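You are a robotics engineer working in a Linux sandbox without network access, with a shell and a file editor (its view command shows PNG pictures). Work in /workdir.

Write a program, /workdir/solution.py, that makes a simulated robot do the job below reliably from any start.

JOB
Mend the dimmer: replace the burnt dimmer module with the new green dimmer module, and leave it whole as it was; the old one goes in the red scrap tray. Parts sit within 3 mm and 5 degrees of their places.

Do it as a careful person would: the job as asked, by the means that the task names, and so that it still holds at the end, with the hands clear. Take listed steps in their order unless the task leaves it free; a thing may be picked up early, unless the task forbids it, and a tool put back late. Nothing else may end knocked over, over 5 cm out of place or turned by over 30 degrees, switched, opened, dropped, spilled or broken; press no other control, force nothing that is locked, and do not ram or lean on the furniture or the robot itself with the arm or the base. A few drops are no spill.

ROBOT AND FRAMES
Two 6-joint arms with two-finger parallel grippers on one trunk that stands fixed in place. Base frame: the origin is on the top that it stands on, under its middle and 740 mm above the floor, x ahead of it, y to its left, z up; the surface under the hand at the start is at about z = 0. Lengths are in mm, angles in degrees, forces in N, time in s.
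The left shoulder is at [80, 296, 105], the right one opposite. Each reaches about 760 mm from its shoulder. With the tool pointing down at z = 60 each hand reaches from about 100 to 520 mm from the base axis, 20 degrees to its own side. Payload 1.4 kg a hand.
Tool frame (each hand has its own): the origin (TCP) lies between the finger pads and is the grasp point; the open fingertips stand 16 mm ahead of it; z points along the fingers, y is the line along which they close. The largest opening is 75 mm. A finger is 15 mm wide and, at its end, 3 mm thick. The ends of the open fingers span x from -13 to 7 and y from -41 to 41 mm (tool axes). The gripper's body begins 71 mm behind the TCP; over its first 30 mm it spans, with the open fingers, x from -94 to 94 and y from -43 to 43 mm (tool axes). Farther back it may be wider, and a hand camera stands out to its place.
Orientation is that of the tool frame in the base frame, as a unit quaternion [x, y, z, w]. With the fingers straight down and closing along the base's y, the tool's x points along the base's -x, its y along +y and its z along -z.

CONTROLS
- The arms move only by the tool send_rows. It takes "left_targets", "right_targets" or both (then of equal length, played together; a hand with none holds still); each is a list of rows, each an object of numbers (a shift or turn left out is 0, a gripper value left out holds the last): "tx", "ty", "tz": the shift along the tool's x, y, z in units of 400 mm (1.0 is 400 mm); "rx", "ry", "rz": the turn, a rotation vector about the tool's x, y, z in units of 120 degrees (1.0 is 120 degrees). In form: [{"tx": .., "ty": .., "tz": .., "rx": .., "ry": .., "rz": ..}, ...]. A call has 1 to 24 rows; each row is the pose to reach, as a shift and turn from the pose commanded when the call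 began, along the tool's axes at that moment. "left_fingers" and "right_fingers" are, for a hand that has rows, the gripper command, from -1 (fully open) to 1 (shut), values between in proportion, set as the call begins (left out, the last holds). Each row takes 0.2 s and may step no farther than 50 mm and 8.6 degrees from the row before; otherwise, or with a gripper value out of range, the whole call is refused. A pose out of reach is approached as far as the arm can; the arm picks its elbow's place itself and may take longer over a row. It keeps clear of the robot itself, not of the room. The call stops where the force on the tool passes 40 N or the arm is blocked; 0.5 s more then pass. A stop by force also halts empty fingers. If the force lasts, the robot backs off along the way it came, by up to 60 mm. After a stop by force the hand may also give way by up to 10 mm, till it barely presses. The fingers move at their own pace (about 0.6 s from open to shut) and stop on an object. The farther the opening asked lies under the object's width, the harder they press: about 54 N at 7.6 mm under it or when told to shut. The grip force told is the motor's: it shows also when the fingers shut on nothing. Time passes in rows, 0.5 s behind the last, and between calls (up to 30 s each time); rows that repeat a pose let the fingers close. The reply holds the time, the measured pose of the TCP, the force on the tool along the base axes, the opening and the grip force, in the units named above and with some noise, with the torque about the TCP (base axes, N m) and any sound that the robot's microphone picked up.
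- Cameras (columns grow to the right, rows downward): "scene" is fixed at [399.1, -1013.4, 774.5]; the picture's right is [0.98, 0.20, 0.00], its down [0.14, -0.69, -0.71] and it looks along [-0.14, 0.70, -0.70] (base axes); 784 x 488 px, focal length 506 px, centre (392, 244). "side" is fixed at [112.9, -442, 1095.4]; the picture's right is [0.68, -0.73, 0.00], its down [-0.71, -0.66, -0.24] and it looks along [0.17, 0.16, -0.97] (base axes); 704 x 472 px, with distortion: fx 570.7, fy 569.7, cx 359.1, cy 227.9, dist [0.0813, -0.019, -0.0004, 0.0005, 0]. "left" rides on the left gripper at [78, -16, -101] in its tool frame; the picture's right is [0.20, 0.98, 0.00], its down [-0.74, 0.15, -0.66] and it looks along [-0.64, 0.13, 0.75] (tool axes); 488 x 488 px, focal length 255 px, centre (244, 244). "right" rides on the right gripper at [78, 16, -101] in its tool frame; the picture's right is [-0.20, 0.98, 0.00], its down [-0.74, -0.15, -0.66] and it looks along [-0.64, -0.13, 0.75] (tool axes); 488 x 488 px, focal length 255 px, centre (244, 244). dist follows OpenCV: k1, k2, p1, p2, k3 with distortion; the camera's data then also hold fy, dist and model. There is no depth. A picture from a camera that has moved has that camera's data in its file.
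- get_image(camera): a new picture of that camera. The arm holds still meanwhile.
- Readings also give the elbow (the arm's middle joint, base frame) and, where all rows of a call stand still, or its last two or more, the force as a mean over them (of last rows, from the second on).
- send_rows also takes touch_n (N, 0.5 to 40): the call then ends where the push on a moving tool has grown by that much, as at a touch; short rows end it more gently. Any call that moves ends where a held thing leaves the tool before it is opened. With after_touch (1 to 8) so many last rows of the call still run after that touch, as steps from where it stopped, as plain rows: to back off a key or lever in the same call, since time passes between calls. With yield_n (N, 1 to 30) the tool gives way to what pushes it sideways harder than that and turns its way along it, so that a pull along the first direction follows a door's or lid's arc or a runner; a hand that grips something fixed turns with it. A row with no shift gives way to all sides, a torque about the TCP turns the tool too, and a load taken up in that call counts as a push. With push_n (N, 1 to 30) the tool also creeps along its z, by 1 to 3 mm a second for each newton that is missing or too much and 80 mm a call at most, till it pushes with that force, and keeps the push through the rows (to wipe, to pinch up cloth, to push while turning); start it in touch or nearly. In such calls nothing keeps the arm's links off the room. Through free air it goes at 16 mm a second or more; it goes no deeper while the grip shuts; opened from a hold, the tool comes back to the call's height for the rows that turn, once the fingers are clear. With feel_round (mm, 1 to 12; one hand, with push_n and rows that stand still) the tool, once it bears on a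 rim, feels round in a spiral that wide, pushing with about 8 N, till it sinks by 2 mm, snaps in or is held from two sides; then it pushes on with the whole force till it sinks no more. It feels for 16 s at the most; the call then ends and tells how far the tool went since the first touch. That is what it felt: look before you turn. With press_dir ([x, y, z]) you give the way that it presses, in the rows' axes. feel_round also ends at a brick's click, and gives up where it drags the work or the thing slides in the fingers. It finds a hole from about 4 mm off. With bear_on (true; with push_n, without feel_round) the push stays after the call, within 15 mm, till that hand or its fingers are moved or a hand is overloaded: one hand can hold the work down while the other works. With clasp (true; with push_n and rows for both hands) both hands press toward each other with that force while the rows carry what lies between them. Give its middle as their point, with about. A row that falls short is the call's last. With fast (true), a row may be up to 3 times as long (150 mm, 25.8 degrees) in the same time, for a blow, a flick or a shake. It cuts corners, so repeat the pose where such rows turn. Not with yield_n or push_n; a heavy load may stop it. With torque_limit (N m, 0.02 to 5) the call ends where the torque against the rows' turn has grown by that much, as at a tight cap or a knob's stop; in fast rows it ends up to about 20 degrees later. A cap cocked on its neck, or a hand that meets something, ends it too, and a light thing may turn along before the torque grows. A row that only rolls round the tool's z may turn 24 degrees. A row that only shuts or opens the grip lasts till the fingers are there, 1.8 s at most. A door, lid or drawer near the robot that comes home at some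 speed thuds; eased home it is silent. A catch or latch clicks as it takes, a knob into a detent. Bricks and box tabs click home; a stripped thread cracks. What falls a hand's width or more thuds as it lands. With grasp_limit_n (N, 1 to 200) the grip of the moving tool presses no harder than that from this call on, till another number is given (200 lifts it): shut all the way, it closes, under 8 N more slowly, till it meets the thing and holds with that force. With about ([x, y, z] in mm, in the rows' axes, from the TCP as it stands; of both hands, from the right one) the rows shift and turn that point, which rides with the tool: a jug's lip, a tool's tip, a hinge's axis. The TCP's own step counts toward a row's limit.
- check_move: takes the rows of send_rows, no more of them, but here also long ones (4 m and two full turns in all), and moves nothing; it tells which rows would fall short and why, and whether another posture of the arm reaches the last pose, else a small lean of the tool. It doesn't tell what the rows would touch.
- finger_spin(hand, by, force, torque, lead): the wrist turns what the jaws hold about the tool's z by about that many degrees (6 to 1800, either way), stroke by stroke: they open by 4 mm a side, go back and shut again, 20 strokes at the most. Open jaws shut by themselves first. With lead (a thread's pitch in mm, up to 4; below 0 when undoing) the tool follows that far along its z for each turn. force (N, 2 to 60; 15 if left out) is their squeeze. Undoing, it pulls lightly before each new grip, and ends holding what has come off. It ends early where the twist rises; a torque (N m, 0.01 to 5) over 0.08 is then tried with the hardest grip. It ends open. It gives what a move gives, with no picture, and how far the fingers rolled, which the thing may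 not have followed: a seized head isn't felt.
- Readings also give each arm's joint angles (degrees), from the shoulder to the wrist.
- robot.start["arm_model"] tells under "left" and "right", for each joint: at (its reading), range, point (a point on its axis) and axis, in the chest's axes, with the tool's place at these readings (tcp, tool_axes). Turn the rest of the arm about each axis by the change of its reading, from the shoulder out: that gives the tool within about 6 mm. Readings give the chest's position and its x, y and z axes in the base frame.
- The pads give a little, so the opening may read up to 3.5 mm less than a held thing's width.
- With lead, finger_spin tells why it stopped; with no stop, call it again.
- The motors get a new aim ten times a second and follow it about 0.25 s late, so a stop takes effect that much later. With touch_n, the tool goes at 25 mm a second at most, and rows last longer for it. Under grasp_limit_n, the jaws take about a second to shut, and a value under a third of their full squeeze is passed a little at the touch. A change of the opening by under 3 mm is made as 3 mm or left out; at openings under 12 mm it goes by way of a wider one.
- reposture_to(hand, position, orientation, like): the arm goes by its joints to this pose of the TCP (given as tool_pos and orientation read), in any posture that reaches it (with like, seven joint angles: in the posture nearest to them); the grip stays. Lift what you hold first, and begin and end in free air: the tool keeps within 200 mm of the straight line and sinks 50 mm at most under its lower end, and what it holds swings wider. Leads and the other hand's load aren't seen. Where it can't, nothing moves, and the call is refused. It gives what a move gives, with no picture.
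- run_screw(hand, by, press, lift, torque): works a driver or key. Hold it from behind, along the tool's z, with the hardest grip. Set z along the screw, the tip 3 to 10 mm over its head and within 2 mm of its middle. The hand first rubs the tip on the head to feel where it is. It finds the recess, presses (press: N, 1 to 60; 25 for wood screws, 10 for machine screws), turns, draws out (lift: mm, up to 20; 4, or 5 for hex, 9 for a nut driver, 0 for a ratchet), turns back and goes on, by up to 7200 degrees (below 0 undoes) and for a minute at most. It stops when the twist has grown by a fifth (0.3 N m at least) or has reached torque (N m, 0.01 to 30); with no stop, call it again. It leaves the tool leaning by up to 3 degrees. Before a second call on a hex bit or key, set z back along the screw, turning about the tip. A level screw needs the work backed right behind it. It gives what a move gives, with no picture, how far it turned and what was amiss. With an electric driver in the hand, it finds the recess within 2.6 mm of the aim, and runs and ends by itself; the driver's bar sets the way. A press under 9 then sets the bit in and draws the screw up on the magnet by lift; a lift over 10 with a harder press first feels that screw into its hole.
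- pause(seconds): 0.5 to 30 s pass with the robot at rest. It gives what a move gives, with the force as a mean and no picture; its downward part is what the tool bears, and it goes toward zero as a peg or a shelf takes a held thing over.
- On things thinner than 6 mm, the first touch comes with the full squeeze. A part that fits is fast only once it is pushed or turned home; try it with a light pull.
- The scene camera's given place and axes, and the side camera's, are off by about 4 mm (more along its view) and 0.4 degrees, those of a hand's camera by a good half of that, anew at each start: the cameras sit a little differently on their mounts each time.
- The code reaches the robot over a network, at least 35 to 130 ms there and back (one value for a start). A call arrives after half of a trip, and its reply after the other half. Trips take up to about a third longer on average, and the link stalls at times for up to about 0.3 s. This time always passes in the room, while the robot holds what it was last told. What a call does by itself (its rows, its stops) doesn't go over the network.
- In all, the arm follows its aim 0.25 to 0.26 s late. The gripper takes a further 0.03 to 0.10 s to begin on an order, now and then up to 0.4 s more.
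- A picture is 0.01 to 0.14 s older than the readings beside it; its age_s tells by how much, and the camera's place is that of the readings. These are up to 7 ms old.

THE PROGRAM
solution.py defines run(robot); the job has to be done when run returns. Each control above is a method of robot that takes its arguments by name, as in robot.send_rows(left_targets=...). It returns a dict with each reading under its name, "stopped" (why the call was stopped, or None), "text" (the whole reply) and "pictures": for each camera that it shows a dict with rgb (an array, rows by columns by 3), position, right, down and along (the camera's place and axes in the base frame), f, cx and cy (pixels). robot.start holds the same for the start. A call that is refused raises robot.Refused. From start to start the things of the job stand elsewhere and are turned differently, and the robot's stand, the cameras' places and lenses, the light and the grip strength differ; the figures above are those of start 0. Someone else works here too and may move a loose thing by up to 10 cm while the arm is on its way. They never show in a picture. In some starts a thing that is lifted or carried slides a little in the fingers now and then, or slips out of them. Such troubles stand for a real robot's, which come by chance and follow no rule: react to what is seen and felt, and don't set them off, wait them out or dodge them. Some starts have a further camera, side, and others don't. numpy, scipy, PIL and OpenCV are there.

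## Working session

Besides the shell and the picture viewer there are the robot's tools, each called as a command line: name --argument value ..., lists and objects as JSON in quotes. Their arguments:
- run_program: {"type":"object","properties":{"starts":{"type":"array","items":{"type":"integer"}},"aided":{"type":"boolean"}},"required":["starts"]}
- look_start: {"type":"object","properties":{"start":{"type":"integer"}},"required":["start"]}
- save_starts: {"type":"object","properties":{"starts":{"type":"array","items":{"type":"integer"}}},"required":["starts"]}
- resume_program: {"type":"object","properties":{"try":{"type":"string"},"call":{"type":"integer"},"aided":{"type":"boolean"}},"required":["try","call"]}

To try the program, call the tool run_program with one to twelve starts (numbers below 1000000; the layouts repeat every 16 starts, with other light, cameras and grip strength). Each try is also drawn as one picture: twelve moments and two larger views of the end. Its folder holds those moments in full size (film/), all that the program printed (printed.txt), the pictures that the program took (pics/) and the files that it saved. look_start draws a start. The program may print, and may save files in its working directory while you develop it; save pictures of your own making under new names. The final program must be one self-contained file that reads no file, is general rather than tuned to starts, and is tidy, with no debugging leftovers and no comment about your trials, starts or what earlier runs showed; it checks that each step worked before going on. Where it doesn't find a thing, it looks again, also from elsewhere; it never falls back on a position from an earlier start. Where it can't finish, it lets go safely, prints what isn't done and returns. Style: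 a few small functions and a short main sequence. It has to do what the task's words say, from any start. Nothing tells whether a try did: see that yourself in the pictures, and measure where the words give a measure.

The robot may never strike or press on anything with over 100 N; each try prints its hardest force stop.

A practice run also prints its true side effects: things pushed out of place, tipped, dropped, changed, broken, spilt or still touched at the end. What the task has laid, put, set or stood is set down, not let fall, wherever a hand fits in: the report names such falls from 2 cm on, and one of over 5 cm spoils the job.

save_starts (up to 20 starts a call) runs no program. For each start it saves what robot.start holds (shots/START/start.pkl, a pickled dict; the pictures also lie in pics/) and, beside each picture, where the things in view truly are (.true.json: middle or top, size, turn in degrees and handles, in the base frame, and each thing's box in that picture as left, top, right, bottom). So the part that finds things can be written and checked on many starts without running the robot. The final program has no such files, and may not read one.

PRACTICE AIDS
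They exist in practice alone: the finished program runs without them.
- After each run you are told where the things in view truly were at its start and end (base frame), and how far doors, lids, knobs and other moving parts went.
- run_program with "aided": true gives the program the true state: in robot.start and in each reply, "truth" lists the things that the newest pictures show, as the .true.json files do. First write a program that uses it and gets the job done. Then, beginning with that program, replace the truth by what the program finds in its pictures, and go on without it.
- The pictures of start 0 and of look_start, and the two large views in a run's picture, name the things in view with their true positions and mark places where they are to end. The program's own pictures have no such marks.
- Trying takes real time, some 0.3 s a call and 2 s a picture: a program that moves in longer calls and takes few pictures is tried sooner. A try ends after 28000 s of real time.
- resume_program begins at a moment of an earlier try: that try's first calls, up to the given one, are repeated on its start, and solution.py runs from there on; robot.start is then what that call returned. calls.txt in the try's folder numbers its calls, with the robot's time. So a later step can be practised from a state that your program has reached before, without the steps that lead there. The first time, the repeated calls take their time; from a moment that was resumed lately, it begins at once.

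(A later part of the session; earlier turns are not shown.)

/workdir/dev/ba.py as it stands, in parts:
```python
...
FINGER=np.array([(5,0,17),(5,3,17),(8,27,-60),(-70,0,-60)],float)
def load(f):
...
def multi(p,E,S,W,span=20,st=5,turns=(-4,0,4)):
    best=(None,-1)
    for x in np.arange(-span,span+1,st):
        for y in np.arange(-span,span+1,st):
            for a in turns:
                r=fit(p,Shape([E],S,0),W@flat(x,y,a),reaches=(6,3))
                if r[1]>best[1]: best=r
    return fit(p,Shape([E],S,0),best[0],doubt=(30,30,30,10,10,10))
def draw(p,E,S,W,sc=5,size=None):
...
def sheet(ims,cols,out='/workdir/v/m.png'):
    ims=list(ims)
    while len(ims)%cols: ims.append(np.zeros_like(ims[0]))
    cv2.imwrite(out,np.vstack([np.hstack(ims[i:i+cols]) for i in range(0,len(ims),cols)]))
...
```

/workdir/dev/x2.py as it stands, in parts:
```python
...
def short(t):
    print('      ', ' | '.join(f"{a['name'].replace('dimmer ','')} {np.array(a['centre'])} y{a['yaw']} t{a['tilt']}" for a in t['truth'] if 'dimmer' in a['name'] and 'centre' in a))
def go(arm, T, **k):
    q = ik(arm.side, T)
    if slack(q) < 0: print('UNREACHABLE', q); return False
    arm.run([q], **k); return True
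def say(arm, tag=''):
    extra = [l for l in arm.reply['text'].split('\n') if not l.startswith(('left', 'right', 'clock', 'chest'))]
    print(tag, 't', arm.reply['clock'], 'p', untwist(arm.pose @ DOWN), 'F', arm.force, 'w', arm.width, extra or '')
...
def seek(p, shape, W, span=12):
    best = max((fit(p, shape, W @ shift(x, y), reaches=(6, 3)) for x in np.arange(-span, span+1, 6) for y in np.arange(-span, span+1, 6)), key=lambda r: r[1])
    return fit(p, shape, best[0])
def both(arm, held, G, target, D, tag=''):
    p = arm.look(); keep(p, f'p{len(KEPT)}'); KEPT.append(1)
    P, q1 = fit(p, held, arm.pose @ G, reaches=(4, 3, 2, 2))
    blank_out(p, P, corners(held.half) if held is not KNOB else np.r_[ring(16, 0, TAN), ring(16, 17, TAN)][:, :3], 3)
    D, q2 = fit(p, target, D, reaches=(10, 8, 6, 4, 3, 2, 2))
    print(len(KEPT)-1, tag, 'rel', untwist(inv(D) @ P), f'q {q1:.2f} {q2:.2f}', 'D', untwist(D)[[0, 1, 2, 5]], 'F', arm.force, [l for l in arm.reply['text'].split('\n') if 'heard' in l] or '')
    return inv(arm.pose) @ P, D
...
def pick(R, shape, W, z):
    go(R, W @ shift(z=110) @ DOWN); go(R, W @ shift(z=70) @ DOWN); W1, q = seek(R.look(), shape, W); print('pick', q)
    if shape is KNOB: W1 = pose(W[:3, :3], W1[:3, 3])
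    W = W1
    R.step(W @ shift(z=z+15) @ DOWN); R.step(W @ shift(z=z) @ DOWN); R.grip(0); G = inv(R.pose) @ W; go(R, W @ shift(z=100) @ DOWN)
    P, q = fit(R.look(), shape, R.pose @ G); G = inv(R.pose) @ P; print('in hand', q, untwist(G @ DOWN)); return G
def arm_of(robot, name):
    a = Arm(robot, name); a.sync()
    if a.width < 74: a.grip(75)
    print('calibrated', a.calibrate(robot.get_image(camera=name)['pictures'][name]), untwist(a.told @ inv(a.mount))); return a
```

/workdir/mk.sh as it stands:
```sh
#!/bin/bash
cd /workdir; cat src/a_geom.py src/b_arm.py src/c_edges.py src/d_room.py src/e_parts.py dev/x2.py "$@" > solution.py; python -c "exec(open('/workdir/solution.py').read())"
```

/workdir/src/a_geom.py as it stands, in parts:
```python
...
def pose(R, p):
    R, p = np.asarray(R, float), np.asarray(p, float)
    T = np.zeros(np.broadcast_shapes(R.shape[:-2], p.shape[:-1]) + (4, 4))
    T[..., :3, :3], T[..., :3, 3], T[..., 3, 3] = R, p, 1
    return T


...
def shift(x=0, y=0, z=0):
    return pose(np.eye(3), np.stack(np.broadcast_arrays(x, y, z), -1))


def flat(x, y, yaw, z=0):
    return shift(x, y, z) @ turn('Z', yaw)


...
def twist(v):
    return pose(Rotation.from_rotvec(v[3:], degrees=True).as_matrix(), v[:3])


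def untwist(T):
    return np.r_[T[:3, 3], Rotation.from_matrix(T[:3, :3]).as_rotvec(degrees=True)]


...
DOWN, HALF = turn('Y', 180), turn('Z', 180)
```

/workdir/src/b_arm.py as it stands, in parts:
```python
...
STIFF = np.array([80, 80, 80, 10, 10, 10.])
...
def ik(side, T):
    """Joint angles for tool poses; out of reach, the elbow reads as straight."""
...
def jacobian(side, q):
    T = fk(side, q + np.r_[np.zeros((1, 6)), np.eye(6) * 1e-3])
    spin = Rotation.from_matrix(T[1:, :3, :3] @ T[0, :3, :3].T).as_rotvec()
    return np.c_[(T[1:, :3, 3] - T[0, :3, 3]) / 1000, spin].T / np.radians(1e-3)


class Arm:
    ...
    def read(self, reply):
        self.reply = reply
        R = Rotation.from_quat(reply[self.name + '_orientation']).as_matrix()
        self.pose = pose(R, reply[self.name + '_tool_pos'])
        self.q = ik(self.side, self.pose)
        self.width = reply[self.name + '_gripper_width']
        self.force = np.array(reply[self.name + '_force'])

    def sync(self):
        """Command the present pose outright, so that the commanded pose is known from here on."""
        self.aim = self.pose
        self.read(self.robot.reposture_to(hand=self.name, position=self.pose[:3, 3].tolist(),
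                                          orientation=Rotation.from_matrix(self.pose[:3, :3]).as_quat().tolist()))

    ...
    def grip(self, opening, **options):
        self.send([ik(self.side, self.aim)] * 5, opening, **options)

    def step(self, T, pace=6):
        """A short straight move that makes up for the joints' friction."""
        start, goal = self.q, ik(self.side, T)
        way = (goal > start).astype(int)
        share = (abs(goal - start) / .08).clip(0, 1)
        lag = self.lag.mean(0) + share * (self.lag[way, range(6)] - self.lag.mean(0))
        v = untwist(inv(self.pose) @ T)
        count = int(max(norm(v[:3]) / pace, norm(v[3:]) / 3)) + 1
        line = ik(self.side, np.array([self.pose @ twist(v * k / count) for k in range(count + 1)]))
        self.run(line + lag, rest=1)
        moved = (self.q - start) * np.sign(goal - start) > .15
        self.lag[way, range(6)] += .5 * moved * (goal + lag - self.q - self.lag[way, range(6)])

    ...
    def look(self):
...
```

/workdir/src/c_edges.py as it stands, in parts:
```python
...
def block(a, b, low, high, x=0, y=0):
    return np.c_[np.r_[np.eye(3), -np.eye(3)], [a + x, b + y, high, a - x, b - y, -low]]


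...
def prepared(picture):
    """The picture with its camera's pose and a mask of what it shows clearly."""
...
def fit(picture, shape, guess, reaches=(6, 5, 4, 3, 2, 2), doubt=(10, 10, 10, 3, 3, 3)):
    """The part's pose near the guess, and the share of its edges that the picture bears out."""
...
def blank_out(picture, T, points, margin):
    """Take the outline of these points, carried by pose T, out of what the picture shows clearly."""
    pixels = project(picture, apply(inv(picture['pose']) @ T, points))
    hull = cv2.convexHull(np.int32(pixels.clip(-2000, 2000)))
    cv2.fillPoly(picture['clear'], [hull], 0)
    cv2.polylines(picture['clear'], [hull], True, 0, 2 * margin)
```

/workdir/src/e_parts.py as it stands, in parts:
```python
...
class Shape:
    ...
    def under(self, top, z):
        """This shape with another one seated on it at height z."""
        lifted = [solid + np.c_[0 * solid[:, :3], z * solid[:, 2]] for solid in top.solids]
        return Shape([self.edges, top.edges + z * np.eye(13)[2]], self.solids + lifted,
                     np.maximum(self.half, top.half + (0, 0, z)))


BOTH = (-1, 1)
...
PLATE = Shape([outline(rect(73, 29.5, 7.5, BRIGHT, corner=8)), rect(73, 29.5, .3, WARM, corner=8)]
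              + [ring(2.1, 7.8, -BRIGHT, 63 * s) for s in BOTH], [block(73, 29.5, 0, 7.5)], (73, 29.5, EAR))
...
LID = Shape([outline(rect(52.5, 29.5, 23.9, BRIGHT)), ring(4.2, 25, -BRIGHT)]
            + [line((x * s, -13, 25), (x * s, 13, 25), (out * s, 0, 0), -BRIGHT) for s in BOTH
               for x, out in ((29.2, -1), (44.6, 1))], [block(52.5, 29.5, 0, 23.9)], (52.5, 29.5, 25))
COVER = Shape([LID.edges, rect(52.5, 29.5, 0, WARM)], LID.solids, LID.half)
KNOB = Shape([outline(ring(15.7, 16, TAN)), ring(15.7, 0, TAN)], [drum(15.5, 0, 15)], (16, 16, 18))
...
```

View /workdir/v/m.png

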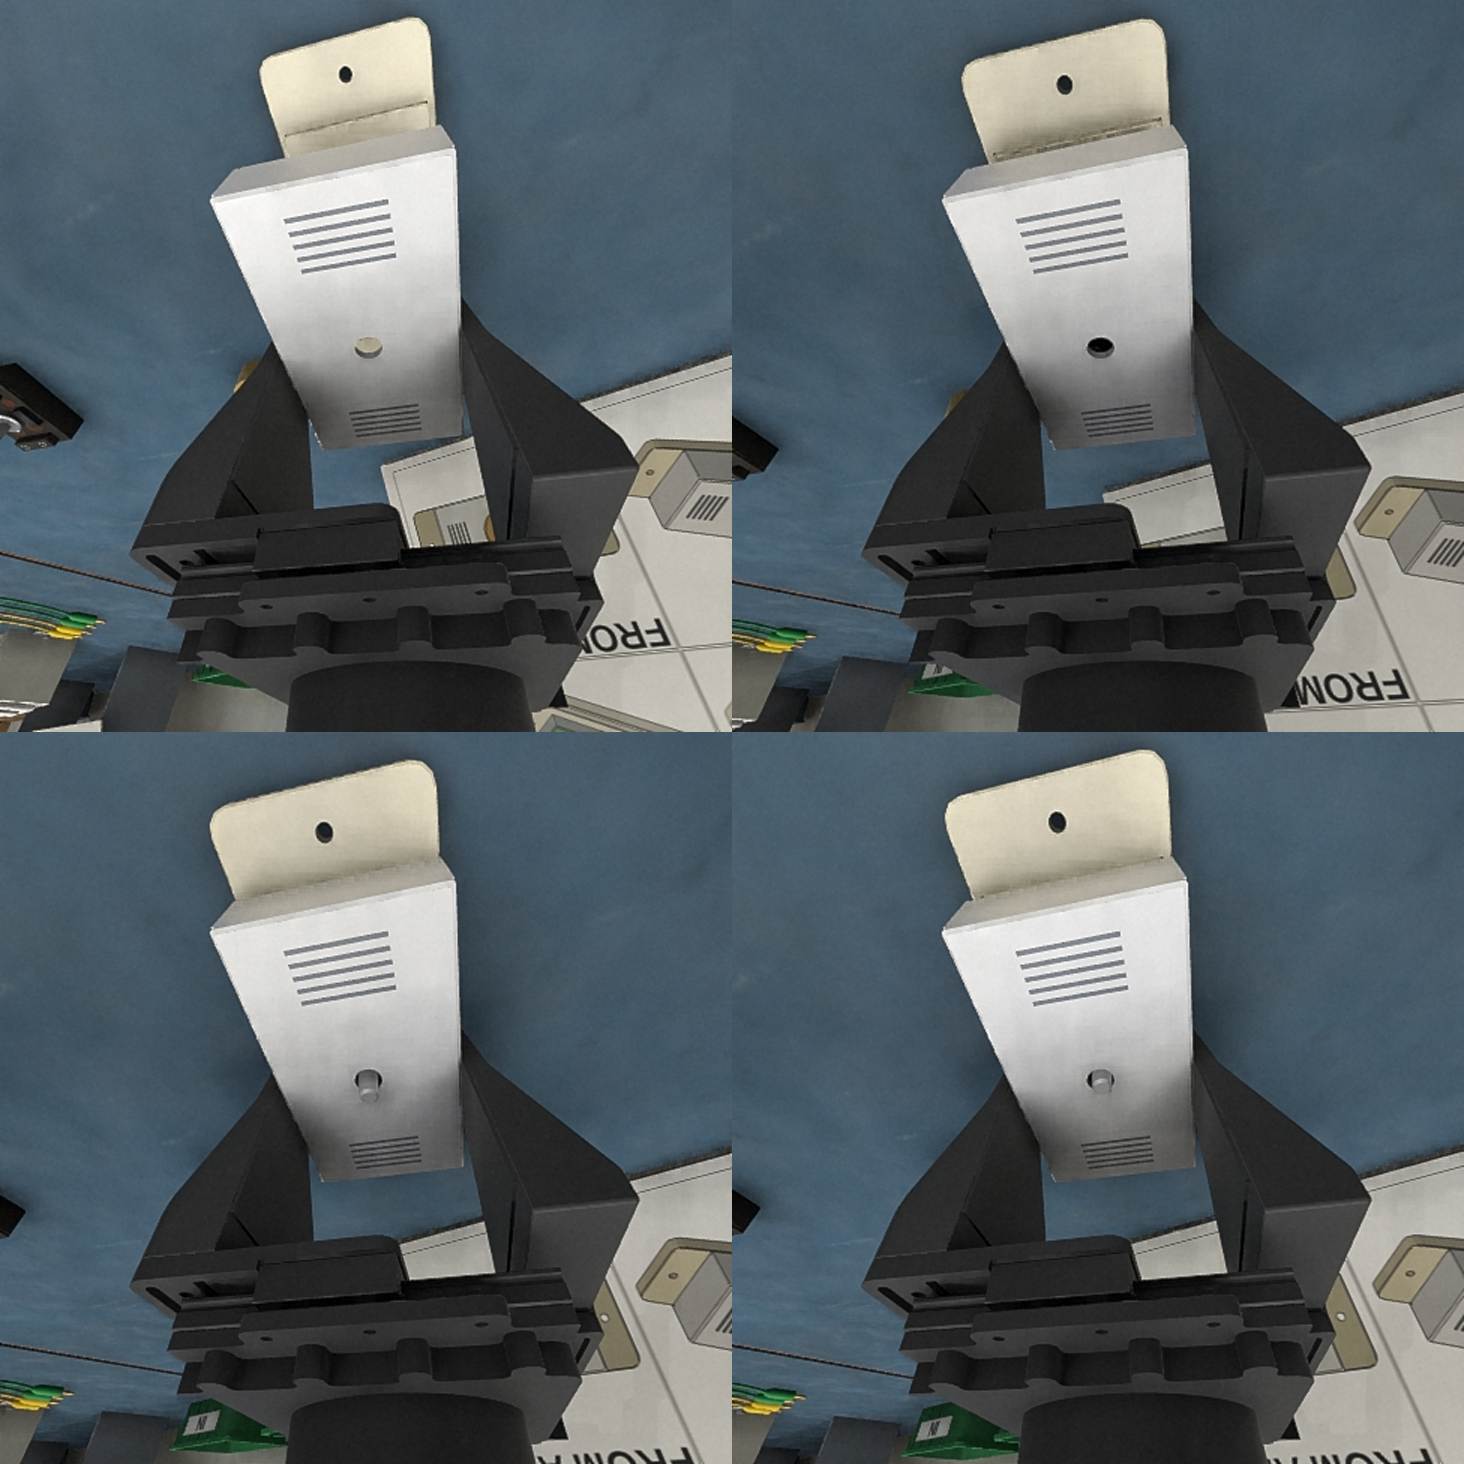

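```bash
cd /workdir; cat > dev/t15.py <<'EOF'
exec(open('/workdir/dev/ba.py').read())
P=[load(f'020_start12/p{i}')[2] for i in (0,1,7)]
ims=[]
# tool pose from camera pose: approx told mount
d=pickle.load(open('/workdir/shots/12/start.pkl','rb'))
p0=prepared(d['pictures']['right']); T0=pose(Rotation.from_quat(d['right_orientation']).as_matrix(),d['right_tool_pos'])
told=inv(T0)@p0['pose']; mount=inv(twist(np.array([-0.83,2.05,5.13,-0.11,-0.03,0.04])))@told
G=twist(np.array([4.68,0.4,18.14,-0.37,2.26,0.99]))@inv(DOWN)
for p in P[:2]:
    tool=p['pose']@inv(mount); p['clear'][4:335,4:-4]=1
    for s in BOTH: blank_out(p,tool,(FINGER+(0,58.2/2,0))*(1,s,1),2)
    W,q=fit(p,COVER,tool@G); print(q,untwist(inv(tool)@W@DOWN)); ims.append(draw(p,COVER.edges,COVER.solids,W,size=700))
    rs=[]
    for x in (-8,-4,0,4,8):
        for z in (-8,-4,0,4,8):
            rs.append(fit(p,COVER,tool@G@shift(x,0,z)))
    rs.sort(key=lambda r:-r[1]); W,q=rs[0]; print(q,untwist(inv(tool)@W@DOWN)); ims.append(draw(p,COVER.edges,COVER.solids,W,size=700))
sheet(ims,2)
EOF
python dev/t15.py
```

```text
0.5287356321839081 [ 6.39 -0.92 16.71  0.32  2.89  1.26]
0.7965116279069767 [ 5.48 -0.69 15.52 -0.05  0.91  1.06]
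0.5144508670520231 [ 6.45 -0.3  16.64 -0.52  2.94  0.69]
0.8953488372093024 [ 5.51 -0.6  15.49 -0.12  0.96  0.93]
```

View /workdir/v/m.png

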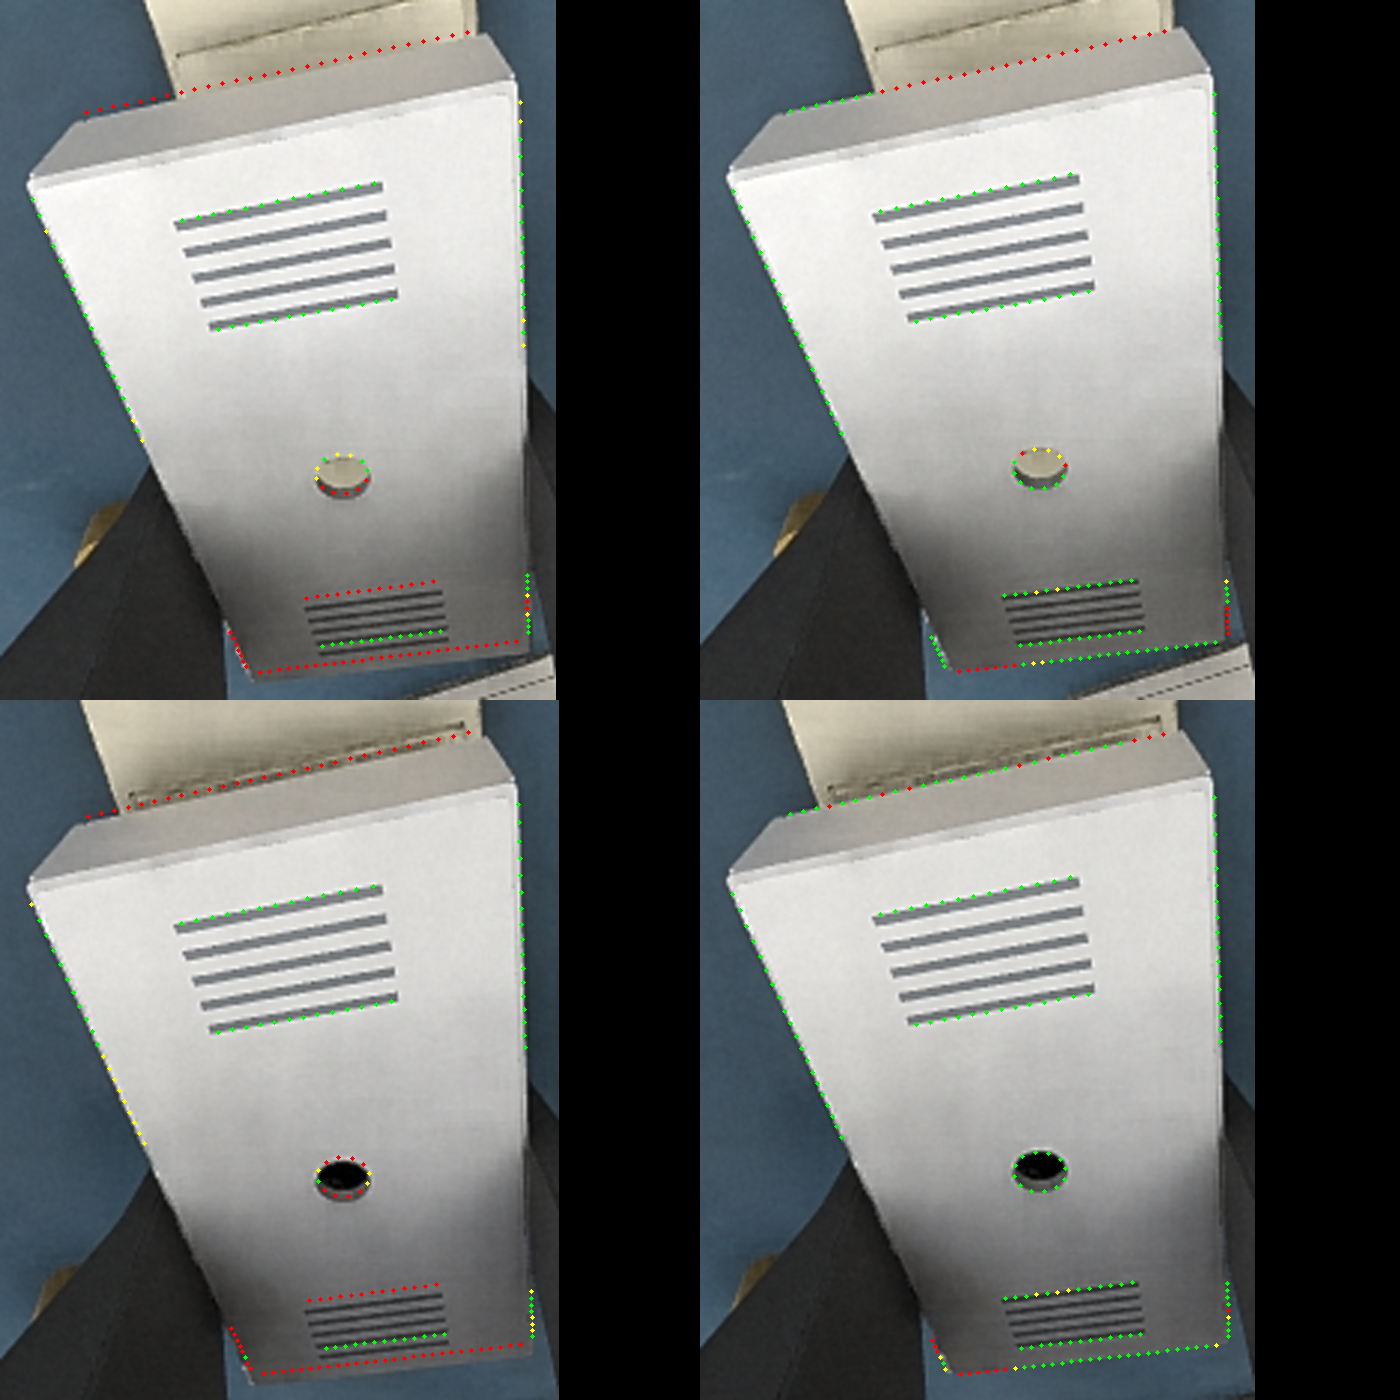

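```bash
cd /workdir; grep -n "def press" -A22 dev/kin0.py; grep -n "def lean" -A4 dev/*.py | head -20; tail -5 runs/020_start12/calls.txt; ls runs/020_start12 | head -50 | tr '\n' ' '
```

```text
52:def press(x,h,F,tip=(-3,0,16),gain=1):
53-    q,W,qc=state(x,h); r=x.pose(h)[1]@np.array(tip)/1000
54-    return nudge(x,h,-gain*np.degrees(jac(h,q).T@(np.r_[F,np.cross(r,F)]-W)/KP),tag='press')
dev/kin0.py:3:def lean(az,tilt,spin): return rz(az)@Rot.from_euler('y',tilt,degrees=True).as_matrix()@rz(spin)@np.diag([-1.,1,-1])
dev/kin0.py-4-def ik(h,T):
dev/kin0.py-5-    R,p=T[:3,:3],T[:3,3]; W=p-R@[44,0,166.3]; d=W-SHOULDER[h]
dev/kin0.py-6-    az=np.arctan2(d[1],d[0]); u=np.array([np.cos(az),np.sin(az),0]); Z=np.array([0,0,1.]); n=np.cross(Z,u)
dev/kin0.py-7-    psi=np.arctan2(R[:,2]@u,R[2,2])%(2*np.pi); side=np.arcsin(R[:,2]@n)
326 322.8 s send_rows
327 323.0 s get_image
328 324.4 s send_rows
329 324.6 s get_image
330 326.2 s send_rows
calls.txt film film.png p0.pkl p1.pkl p10.pkl p11.pkl p12.pkl p13.pkl p14.pkl p15.pkl p16.pkl p17.pkl p18.pkl p19.pkl p2.pkl p20.pkl p21.pkl p22.pkl p23.pkl p24.pkl p25.pkl p26.pkl p27.pkl p28.pkl p29.pkl p3.pkl p30.pkl p31.pkl p32.pkl p33.pkl p34.pkl p35.pkl p4.pkl p5.pkl p6.pkl p7.pkl p8.pkl p9.pkl pics printed.txt solution.py 
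```

```bash
cd /workdir; sed -n 25,60p dev/kin0.py
```

```text
    A=[np.r_[S+(E-S)*t,42] for t in np.linspace(0,1,6)]+[np.r_[E+(P-E)*t,42] for t in np.linspace(.2,1,5)]+[np.r_[M,35]]
    return np.vstack([B,A])
def gap(A,B): return (np.linalg.norm(A[:,None,:3]-B[None,:,:3],axis=2)-A[:,None,3]-B[None,:,3]).min()
def slack(h,T):
    q,L,_=ik(h,T)
    return min(88-abs(q[3]),88-abs(q[4]),118-abs(q[5]),q[1]+88,118-q[1],175-q[2],(516-L)/2)
KP=np.array([80,80,80,10,10,10.])
def fk(h,q):
    a,q2,q4,q5,side,roll=np.radians(q); u=np.array([np.cos(a),np.sin(a),0]); Z=np.array([0,0,1.]); n=np.cross(Z,u)
    d=lambda t:np.sin(t)*u+np.cos(t)*Z; psi=q2+q4+q5
    W=SHOULDER[h]+20*u+264*d(q2)+252.25*d(q2+q4-np.radians(13.76))+74*d(psi)
    z=np.cos(side)*d(psi)+np.sin(side)*n; x0=d(psi+np.pi/2); x=np.cos(roll)*x0+np.sin(roll)*np.cross(z,x0)
    R=np.c_[x,np.cross(z,x),z]
    return pose(R,W+R@[44,0,166.3])
def jac(h,q):
    T=fk(h,q); J=[]
    for v in np.eye(6)*1e-3:
        U=fk(h,q+v); J.append(np.r_[(U[:3,3]-T[:3,3])/1000,Rot.from_matrix(U[:3,:3]@T[:3,:3].T).as_rotvec()]/np.radians(1e-3))
    return np.array(J).T
def state(x,h):
    P,R=x.pose(h); q=ik(h,pose(R,P))[0]; W=np.r_[x.last[h+'_force'],x.last[h+'_torque']]
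    return q,W,q-np.degrees(jac(h,q).T@W/KP)
def nudge(x,h,dq,n=4,hold=3,tag='',**kw):
    q,W,qc=state(x,h); C=inv(fk(h,qc))
    V=[untwist(C@fk(h,qc+dq*k/n)) for k in range(1,n+1)]
    rows=[dict(zip(('tx','ty','tz','rx','ry','rz'),map(float,np.r_[v[:3]/400,v[3:]/120]))) for v in V]
    return x.keep(x.r.send_rows(**{h+'_targets':rows+rows[-1:]*hold},**kw),h,tag)
def press(x,h,F,tip=(-3,0,16),gain=1):
    q,W,qc=state(x,h); r=x.pose(h)[1]@np.array(tip)/1000
    return nudge(x,h,-gain*np.degrees(jac(h,q).T@(np.r_[F,np.cross(r,F)]-W)/KP),tag='press')
```

```bash
cd /workdir; python - <<'EOF'
s=open('src/b_arm.py').read()
s=s.replace('''    def step(self, T, pace=6):
        """A short straight move that makes up for the joints' friction."""''','''    def strain(self, wrench):
        """How far the joints give under this force and torque on the tool."""
        return np.degrees(jacobian(self.side, self.q).T @ wrench / STIFF)

    def press(self, force, tip):
        """Press straight down through the point tip with this force."""
        force = np.array([0, 0, force])
        wanted = np.r_[force, np.cross(tip - self.pose[:3, 3], force) / 1000]
        felt = np.r_[self.force, self.reply[self.name + '_torque']]
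        aim = ik(self.side, self.aim)
        self.run(np.linspace(aim, aim - self.strain(wanted - felt), 4)[1:], rest=2)

    def step(self, T, pace=6, push=0):
        """A short straight move that makes up for the joints' friction, bearing down by push."""''')
s=s.replace('''        self.run(line + lag, rest=1)
        moved = (self.q - start) * np.sign(goal - start) > .15
''','''        self.run(line + lag - self.strain([0, 0, push, 0, 0, 0]), rest=1)
        moved = ((self.q - start) * np.sign(goal - start) > .15) * (push == 0)
''')
open('src/b_arm.py','w').write(s)
s=open('dev/x2.py').read()
s+='''
def best(p, shape, W, span=4, **k):
    out = fit(p, shape, W, **k)
    if out[1] < .85:
        out = max([out] + [fit(p, shape, W @ shift(x, 0, z), **k) for x in (-span, 0, span) for z in (-span, 0, span)], key=lambda r: r[1])
    return out
def known(robot, name, cal):
    a = Arm(robot, name); a.sync(); p = prepared(robot.get_image(camera=name)['pictures'][name])
    a.told = inv(a.pose) @ p['pose']; a.mount = inv(twist(np.array(cal))) @ a.told; return a
'''
s=s.replace("P, q1 = fit(p, held, arm.pose @ G, reaches=(4, 3, 2, 2))","P, q1 = best(p, held, arm.pose @ G, reaches=(4, 3, 2, 2))")
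open('dev/x2.py','w').write(s)
EOF
cat > dev/e15.py <<'EOF'
def run(robot):
    R = known(robot, 'right', [-0.83, 2.05, 5.13, -0.11, -0.03, 0.04])
    G = twist(np.array([5.5, -.6, 15.5, -.1, .95, 1.])) @ inv(DOWN); D = flat(308.5, -82, -33.7, 2)
    G, D = both(R, COVER, G, PLATE, D, 'high')
    for o in ((1.5, 0), (0, -1.5), (-1.5, 1.5), (0, 0)):
        for z in (18, 14):
            R.step(D @ shift(*o, z) @ inv(G)); G, D = both(R, COVER, G, PLATE, D, f'{o} {z}')
        R.step(D @ shift(*o, 12) @ inv(G), push=3); G, D = both(R, COVER, G, PLATE, D, f'touch')
        for i in range(6):
            z = (inv(D) @ R.pose @ G)[2, 3]
            if z < 10.5: break
            R.step(D @ shift(0, 0, z) @ inv(G), push=4, pace=1); G, D = both(R, COVER, G, PLATE, D, f'slide')
        short(R.seen)
        if o != (0, 0): R.step(shift(z=9) @ R.pose); G, D = both(R, COVER, G, PLATE, D, 'up')
    for F in (5, 10, 15, 20, 25, 30):
        R.press(F, (D @ shift(z=20))[:3, 3]); G, D = both(R, COVER, G, PLATE, D, f'press {F}'); say(R)
    short(R.seen)
    R.press(0, R.pose[:3, 3]); R.grip(75); say(R)
    for z in (70, 100): R.step(D @ shift(z=z) @ DOWN); G, D = both(R, COVER, inv(R.pose) @ D @ shift(z=8), PLATE, D, 'free')
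    short(R.seen)
EOF
./mk.sh dev/e15.py
```

```text
(no output)
```

resume_program --try "020_start12" --call 330 --aided true

```text
start 12: the program ran to its end; ended at 387 s after 69 calls; force stops 0; side effects: none; picture: runs/021_start12/film.png
truly, at the start (base frame, mm): dimmer base middle [313.0, -82.0, 6.0], turned -32.0 degrees; green dimmer module middle [258.0, -452.0, 20.0], turned -61.0 degrees; dimmer cover middle [313.0, -82.0, 21.0], turned -32.0 degrees; dimmer knob middle [313.0, -82.0, 43.0], turned -32.0 degrees; red scrap tray top [344.0, 306.0, 4.0], turned -51.0 degrees; scrap tray middle [344.0, 306.0, 15.0], turned -51.0 degrees; masking tape middle [698.0, 290.0, 13.0], turned -6.0 degrees; leaflet middle [591.0, -30.0, 133.0], turned -104.0 degrees; bench bin middle [718.0, 470.0, 30.0], turned -92.0 degrees; bench bin middle [718.0, -530.0, 30.0], turned -88.0 degrees
truly, at the end (base frame, mm): dimmer base middle [308.0, -87.0, 6.0], turned -32.0 degrees; green dimmer module middle [307.0, -87.0, 24.0], turned -32.0 degrees; dimmer cover middle [308.0, -87.0, 21.0], turned -32.0 degrees; dimmer knob middle [329.0, -200.0, 9.0], turned -33.0 degrees; burnt dimmer module middle [229.0, -330.0, 20.0], turned -30.0 degrees; red scrap tray top [344.0, 306.0, 4.0], turned -51.0 degrees; scrap tray middle [344.0, 306.0, 15.0], turned -51.0 degrees; leaflet middle [591.0, -30.0, 133.0], turned -104.0 degrees
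.8 0.8 2.9] 
23 slide rel [-0.35 -1.08 12.56 -0.94 -0.88  0.15] q 0.85 1.00 D [307.33 -82.85   4.7  -33.53] F [-1.6 -0.3  0.8] 
24 slide rel [ 0.36 -0.41  8.89 -0.05 -0.11 -0.44] q 0.83 1.00 D [307.15 -83.25   5.45 -33.27] F [0.9 1.9 0.7] 
       base [308. -87.   6.] y-32.0 t0 | green module [307. -87.  24.] y-32.0 t0 | cover [307. -87.  23.] y-32.0 t2 | knob [ 329. -200.    9.] y-33.0 t0 | burnt module [ 229. -330.   20.] y-30.0 t0
25 press 5 rel [ 0.03  0.16  8.04  0.22  0.62 -0.42] q 0.83 1.00 D [307.04 -83.02   5.5  -33.39] F [0.9 0.6 3.5] 
 t 367.9 p [311.28 -85.67  29.38   1.68  -2.86 -33.13] F [0.9 0.6 3.5] w 58.1 ['stops so far: 1']
26 press 10 rel [-0.    0.27  7.82  0.63  1.03 -0.33] q 0.82 0.98 D [307.01 -83.12   4.85 -33.35] F [-0.4  0.1  8.7] 
 t 369.8 p [311.29 -85.68  28.47   1.71  -2.79 -33.03] F [-0.4  0.1  8.7] w 58.1 ['stops so far: 1']
27 press 15 rel [-0.06  0.32  6.49  0.6   2.24 -0.21] q 0.82 0.95 D [305.8  -83.05   4.28 -33.19] F [ 2.4  0.2 13.5] 
 t 371.6 p [310.36 -85.64  26.26   1.75  -2.65 -32.94] F [ 2.4  0.2 13.5] w 58.1 ['stops so far: 1']
28 press 20 rel [ 0.12  0.09  5.87  0.4   2.6  -0.3 ] q 0.81 0.98 D [306.52 -83.98   4.1  -33.26] F [ 0.8  0.7 21.2] ['heard: snap']
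 t 373.5 p [311.21 -86.79  25.39   1.41  -2.59 -33.14] F [ 0.8  0.7 21.2] w 58.1 ['heard: snap', 'stops so far: 1']
29 press 25 rel [ 0.15  0.05  5.63 -0.38  2.65 -0.37] q 0.81 0.98 D [304.56 -85.49   2.17 -33.15] F [ 1.4  2.1 24.2] 
 t 375.5 p [309.37 -88.16  23.23   0.81  -2.34 -33.07] F [ 1.4  2.1 24.2] w 58.1 ['stops so far: 1']
30 press 30 rel [ 0.12  0.11  5.39 -0.88  2.73 -0.43] q 0.81 0.98 D [303.66 -86.21  -1.39 -33.21] F [ 1.8  2.2 30.3] 
 t 377.4 p [308.68 -88.64  19.36   0.05  -2.06 -33.13] F [ 1.8  2.2 30.3] w 58.1 ['stops so far: 1']
       base [308. -87.   6.] y-32.0 t0 | green module [307. -87.  24.] y-32.0 t0 | cover [308. -87.  21.] y-32.0 t0 | knob [ 329. -200.    9.] y-33.0 t0 | burnt module [ 229. -330.   20.] y-30.0 t0
 t 381.1 p [308.2  -88.9   24.4   -0.    -2.32 -33.24] F [-0.5 -0.2  0.6] w 74.9 ['stops so far: 1']
31 free rel [ 0.02  0.18  6.1   0.18  2.34 -0.13] q 0.86 1.00 D [304.98 -81.56   6.25 -33.29] F [ 0.1 -0.6 -1. ] 
32 free rel [ 0.1   0.14  6.37 -0.06  2.04 -0.21] q 0.86 0.80 D [304.59 -81.     5.68 -33.23] F [-0.2  0.2 -1.1] 
       base [308. -87.   6.] y-32.0 t0 | green module [307. -87.  24.] y-32.0 t0 | cover [308. -87.  21.] y-32.0 t0 | knob [ 329. -200.    9.] y-33.0 t0 | burnt module [ 229. -330.   20.] y-30.0 t0
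```

```bash
cd /workdir; head -30 runs/021_start12/printed.txt | cut -c1-170; cat > dev/t15.py <<'EOF'
exec(open('/workdir/dev/ba.py').read())
ims=[]
for i in (24,30,31):
    p=load(f'021_start12/p{i}')[2]; p['clear'][4:335,4:-4]=1
    D=flat(305,-83,-33.2,4)
    W,q=multi(p,PLATE.edges,PLATE.solids+[block(52.5,29.5,8,32)],D,span=5,turns=(0,)); print(q,untwist(W)); ims.append(draw(p,PLATE.edges,PLATE.solids+[block(52.5,29.5,8,32)],W,size=600))
sheet(ims,3)
EOF
python dev/t15.py
```

```text
0 high rel [ 0.02 -3.05 26.72  1.65  0.05  0.24] q 0.79 1.00 D [307.81 -81.21   3.83 -33.59] F [-0.2 -0.4  0.2] 
1 (1.5, 0) 18 rel [ 2.54 -1.63 17.49 -1.17  0.08 -0.06] q 0.78 0.96 D [307.04 -81.2    3.37 -33.53] F [-1.8 -0.7 -1.2] 
2 (1.5, 0) 14 rel [-0.06 -0.53  9.82  0.01  0.42 -0.11] q 0.79 0.98 D [307.22 -80.81   4.26 -33.48] F [ 2.   0.8 -1. ] 
3 touch rel [ 0.52 -0.4   9.45  0.07  0.21  0.01] q 0.80 1.00 D [307.67 -82.89   4.08 -33.44] F [ 0.6  1.2 -1.3] 
       base [309. -86.   6.] y-32.0 t0 | green module [310. -87.  24.] y-32.0 t0 | cover [309. -87.  23.] y-32.0 t1 | knob [ 329. -200.    9.] y-33.0 t0 | burnt module [ 
4 up rel [ 0.73 -0.6  16.84  0.06  0.58 -0.04] q 0.90 0.98 D [307.26 -82.12   4.86 -33.37] F [-0.7 -0.3 -2.1] 
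5 (0, -1.5) 18 rel [ 1.58 -1.77 17.61 -0.31 -0.28  0.08] q 0.81 1.00 D [307.02 -82.12   4.47 -33.38] F [ 0.7 -0.8 -0.2] 
6 (0, -1.5) 14 rel [-0.52 -2.44 13.68 -0.36  0.2  -0.05] q 0.86 1.00 D [307.08 -81.77   4.87 -33.43] F [0.9 1.1 0.3] 
7 touch rel [ 0.17 -2.77 12.49 -0.16  0.19  0.32] q 0.88 1.00 D [308.   -82.48   4.39 -33.36] F [1.5 0.3 3.1] 
8 slide rel [ 0.13 -2.57 12.69 -0.44  0.25  0.4 ] q 0.85 1.00 D [307.84 -81.95   4.08 -33.36] F [-1.4 -1.6  2.5] 
9 slide rel [ 0.08 -2.51 12.22 -0.46  0.43  0.25] q 0.85 1.00 D [307.79 -81.93   4.82 -33.31] F [-0.2 -1.   2.5] 
10 slide rel [-0.06 -2.45 12.45 -0.33  0.36  0.2 ] q 0.84 0.98 D [307.74 -82.04   4.7  -33.38] F [ 1.9 -1.   2.9] 
11 slide rel [-0.05 -2.29 12.4  -0.18  0.34  0.19] q 0.85 0.98 D [307.82 -82.01   4.38 -33.41] F [-0.5 -2.4  2.1] 
12 slide rel [-0.06 -2.2  12.24 -0.1   0.48  0.25] q 0.86 1.00 D [307.73 -82.     4.54 -33.4 ] F [-1.8 -2.5  2.6] 
13 slide rel [-0.04 -2.1  12.25 -0.58  0.52  0.23] q 0.85 1.00 D [307.4  -82.23   4.61 -33.43] F [-1.1 -2.6  3.3] 
       base [309. -86.   6.] y-32.0 t0 | green module [309. -87.  24.] y-32.0 t0 | cover [308. -87.  26.] y-32.0 t2 | knob [ 329. -200.    9.] y-33.0 t0 | burnt module [ 
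14 up rel [ 0.58 -1.17 21.1  -0.62  0.41  0.21] q 0.78 1.00 D [307.09 -81.94   5.46 -33.37] F [ 0.4 -0.1 -1.3] 
15 (-1.5, 1.5) 18 rel [-0.49  0.81 19.88  0.25 -0.15  0.35] q 0.89 1.00 D [307.5  -81.73   5.37 -33.34] F [ 2.1  0.9 -0.4] 
16 (-1.5, 1.5) 14 rel [-0.9   0.31 15.27 -0.24  0.14  0.05] q 0.91 1.00 D [307.12 -81.31   5.08 -33.44] F [ 0.6 -0.3  1. ] 
17 touch rel [ 0.25 -0.07  8.9  -0.94 -0.07 -0.27] q 0.79 1.00 D [306.38 -81.79   4.89 -33.44] F [ 0.5 -0.1  3.9] 
       base [308. -86.   6.] y-32.0 t0 | green module [308. -86.  24.] y-32.0 t0 | cover [308. -86.  23.] y-32.0 t3 | knob [ 329. -200.    9.] y-33.0 t0 | burnt module [ 
18 up rel [ 0.24 -0.53 14.95 -1.06  0.22 -0.26] q 0.89 1.00 D [306.17 -82.39   6.12 -33.53] F [-0.1 -0.7 -2.1] 
19 (0, 0) 18 rel [-0.   -0.76 17.07  0.1   0.32  0.2 ] q 0.89 1.00 D [306.68 -82.12   6.47 -33.67] F [ 1.7  0.5 -0.2] 
20 (0, 0) 14 rel [ 0.58 -0.77 14.42 -0.33  0.12 -0.16] q 0.91 1.00 D [306.41 -81.66   5.7  -33.48] F [0.  0.3 1. ] 
21 touch rel [ 0.05 -2.2  12.03 -0.54  0.17 -0.06] q 0.85 1.00 D [306.3  -81.68   5.84 -33.47] F [ 1.3 -0.2  2.4] 
22 slide rel [-0.21 -2.06 12.51 -0.36 -0.81 -0.04] q 0.89 1.00 D [306.1  -81.88   5.43 -33.48] F [0.8 0.8 2.9] 
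23 slide rel [-0.35 -1.08 12.56 -0.94 -0.88  0.15] q 0.85 1.00 D [307.33 -82.85   4.7  -33.53] F [-1.6 -0.3  0.8] 
24 slide rel [ 0.36 -0.41  8.89 -0.05 -0.11 -0.44] q 0.83 1.00 D [307.15 -83.25   5.45 -33.27] F [0.9 1.9 0.7] 
       base [308. -87.   6.] y-32.0 t0 | green module [307. -87.  24.] y-32.0 t0 | cover [307. -87.  23.] y-32.0 t2 | knob [ 329. -200.    9.] y-33.0 t0 | burnt module [ 
25 press 5 rel [ 0.03  0.16  8.04  0.22  0.62 -0.42] q 0.83 1.00 D [307.04 -83.02   5.5  -33.39] F [0.9 0.6 3.5] 
0.9772727272727273 [307.21 -83.11   3.81   2.58   0.27 -33.2 ]
0.9772727272727273 [303.64 -86.26  -1.85  -0.35  -1.22 -33.23]
0.9777777777777777 [304.97 -81.57   6.29   0.84  -1.11 -33.29]
```

```bash
cd /workdir; tail -2 runs/021_start12/calls.txt; cat > dev/e16.py <<'EOF'
BODY = PLATE.under(LID, 8)
def run(robot):
    R = arm_of(robot, 'right')
    D = flat(305, -81.5, -33.3, 4)
    G = pick(R, KNOB, flat(329, -200, -33), 21)
    go(R, D @ shift(z=70) @ inv(G)); p = R.look(); D, q = seek(p, BODY, D, 6); print(q)
    G, D = both(R, KNOB, G, BODY, D, 'high')
    for o in ((2, 0), (0, -2), (-2, 2), (0, 0)):
        for z in (50, 47):
            R.step(D @ shift(*o, z) @ inv(G)); G, D = both(R, KNOB, G, BODY, D, f'{o} {z}')
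        R.step(D @ shift(*o, 43) @ inv(G), push=2); G, D = both(R, KNOB, G, BODY, D, f'touch'); short(R.seen)
        R.read(robot.send_rows(right_targets=[{}] * 3, push_n=8, feel_round=4)); say(R, 'felt')
        G, D = both(R, KNOB, G, BODY, D, f'felt'); short(R.seen)
        R.sync(); R.step(shift(z=12) @ R.pose); G, D = both(R, KNOB, G, BODY, D, 'up'); short(R.seen)
EOF
./mk.sh dev/e16.py
```

```text
398 386.4 s send_rows
399 386.5 s get_image
```

resume_program --try "021_start12" --call 399 --aided true

```text
start 12: the program ran to its end; ended at 498 s after 57 calls; force stops 0; side effects: dim knob is still touched; picture: runs/022_start12/film.png
truly, at the start (base frame, mm): dimmer base middle [313.0, -82.0, 6.0], turned -32.0 degrees; green dimmer module middle [258.0, -452.0, 20.0], turned -61.0 degrees; dimmer cover middle [313.0, -82.0, 21.0], turned -32.0 degrees; dimmer knob middle [313.0, -82.0, 43.0], turned -32.0 degrees; red scrap tray top [344.0, 306.0, 4.0], turned -51.0 degrees; scrap tray middle [344.0, 306.0, 15.0], turned -51.0 degrees; masking tape middle [698.0, 290.0, 13.0], turned -6.0 degrees; leaflet middle [591.0, -30.0, 133.0], turned -104.0 degrees; bench bin middle [718.0, 470.0, 30.0], turned -92.0 degrees; bench bin middle [718.0, -530.0, 30.0], turned -88.0 degrees
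truly, at the end (base frame, mm): dimmer base middle [307.0, -86.0, 6.0], turned -32.0 degrees; dimmer cover middle [307.0, -86.0, 21.0], turned -32.0 degrees; dimmer knob middle [306.0, -87.0, 64.0], turned -34.0 degrees; burnt dimmer module middle [229.0, -330.0, 20.0], turned -30.0 degrees; red scrap tray top [344.0, 306.0, 4.0], turned -51.0 degrees; scrap tray middle [344.0, 306.0, 15.0], turned -51.0 degrees; leaflet middle [591.0, -30.0, 133.0], turned -104.0 degrees
 -87.  21.] y-32.0 t0 | knob [305. -89.  63.] y-33.0 t1 | burnt module [ 229. -330.   20.] y-30.0 t0
11 (-2, 2) 50 rel [-0.25  2.42 49.84  0.29 -0.03 -0.01] q 1.00 0.99 D [305.98 -81.21   2.91 -33.44] F [-0.7 -0.7  0.2] 
12 (-2, 2) 47 rel [-2.39  2.64 46.55 -0.23  0.36  0.1 ] q 0.97 0.99 D [306.01 -81.32   2.53 -33.39] F [-0.6 -1.  -0.4] 
13 touch rel [-1.05 -0.05 41.06 -0.24 -0.39 -0.13] q 0.95 0.99 D [306.25 -81.81   3.12 -33.45] F [2.3 0.6 0.6] 
       base [308. -87.   6.] y-32.0 t0 | cover [308. -87.  21.] y-32.0 t0 | knob [307. -86.  50.] y-34.0 t2 | burnt module [ 229. -330.   20.] y-30.0 t0
felt t 471.7 p [305.7  -81.3   59.5    0.35  -0.93 -32.41] F [-1.8 -2.2  9.7] w 31.0 ['the right tool went since the first touch: [0.0, 0.3, -0.2]', 'stops so far: 1']
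14 felt rel [-0.09  0.29 34.86  0.11 -0.44  0.99] q 0.97 0.99 D [306.45 -81.54   1.93 -33.53] F [-1.8 -2.2  9.7] 
       base [307. -86.   6.] y-32.0 t0 | cover [307. -86.  21.] y-32.0 t0 | knob [307. -86.  44.] y-33.0 t2 | burnt module [ 229. -330.   20.] y-30.0 t0
15 up rel [-0.35 -0.24 46.49 -0.04 -0.33  1.  ] q 0.97 0.99 D [305.38 -81.4    3.41 -33.49] F [-0.9 -1.  -1.2] 
       base [307. -86.   6.] y-32.0 t0 | cover [307. -86.  21.] y-32.0 t0 | knob [307. -86.  56.] y-33.0 t1 | burnt module [ 229. -330.   20.] y-30.0 t0
16 (0, 0) 50 rel [-1.17 -0.98 49.63 -0.24 -0.01  0.27] q 1.00 0.99 D [305.75 -81.76   3.36 -33.66] F [-0.2  0.5 -0.6] 
17 (0, 0) 47 rel [-2.02 -1.05 48.15 -0.15  0.54 -0.03] q 1.00 0.99 D [306.18 -81.67   2.87 -33.68] F [0.3 0.  0.7] 
18 touch rel [-1.17 -3.91 42.38 -0.95  0.4  -0.04] q 1.00 0.99 D [306.45 -82.07   2.47 -33.6 ] F [0.5 0.7 5.2] 
       base [307. -86.   6.] y-32.0 t0 | cover [307. -86.  21.] y-32.0 t0 | knob [304. -88.  52.] y-34.0 t1 | burnt module [ 229. -330.   20.] y-30.0 t0
felt t 495.8 p [304.   -84.    67.5    0.93  -0.   -33.83] F [0.3 0.5 9.7] w 31.0 ['the right tool went since the first touch: [0.5, 0.2, -0.1]', 'stops so far: 1']
19 felt rel [-1.29 -2.72 42.58  0.41  1.04 -0.43] q 0.97 0.99 D [306.77 -82.08   2.38 -33.53] F [0.3 0.5 9.7] 
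       base [307. -86.   6.] y-32.0 t0 | cover [307. -86.  21.] y-32.0 t0 | knob [305. -88.  52.] y-34.0 t1 | burnt module [ 229. -330.   20.] y-30.0 t0
20 up rel [-0.6  -2.16 54.04  0.72  0.89 -0.42] q 1.00 0.99 D [305.43 -81.1    3.77 -33.47] F [ 0.8  0.8 -1.5] 
       base [307. -86.   6.] y-32.0 t0 | cover [307. -86.  21.] y-32.0 t0 | knob [306. -87.  64.] y-34.0 t1 | burnt module [ 229. -330.   20.] y-30.0 t0
```

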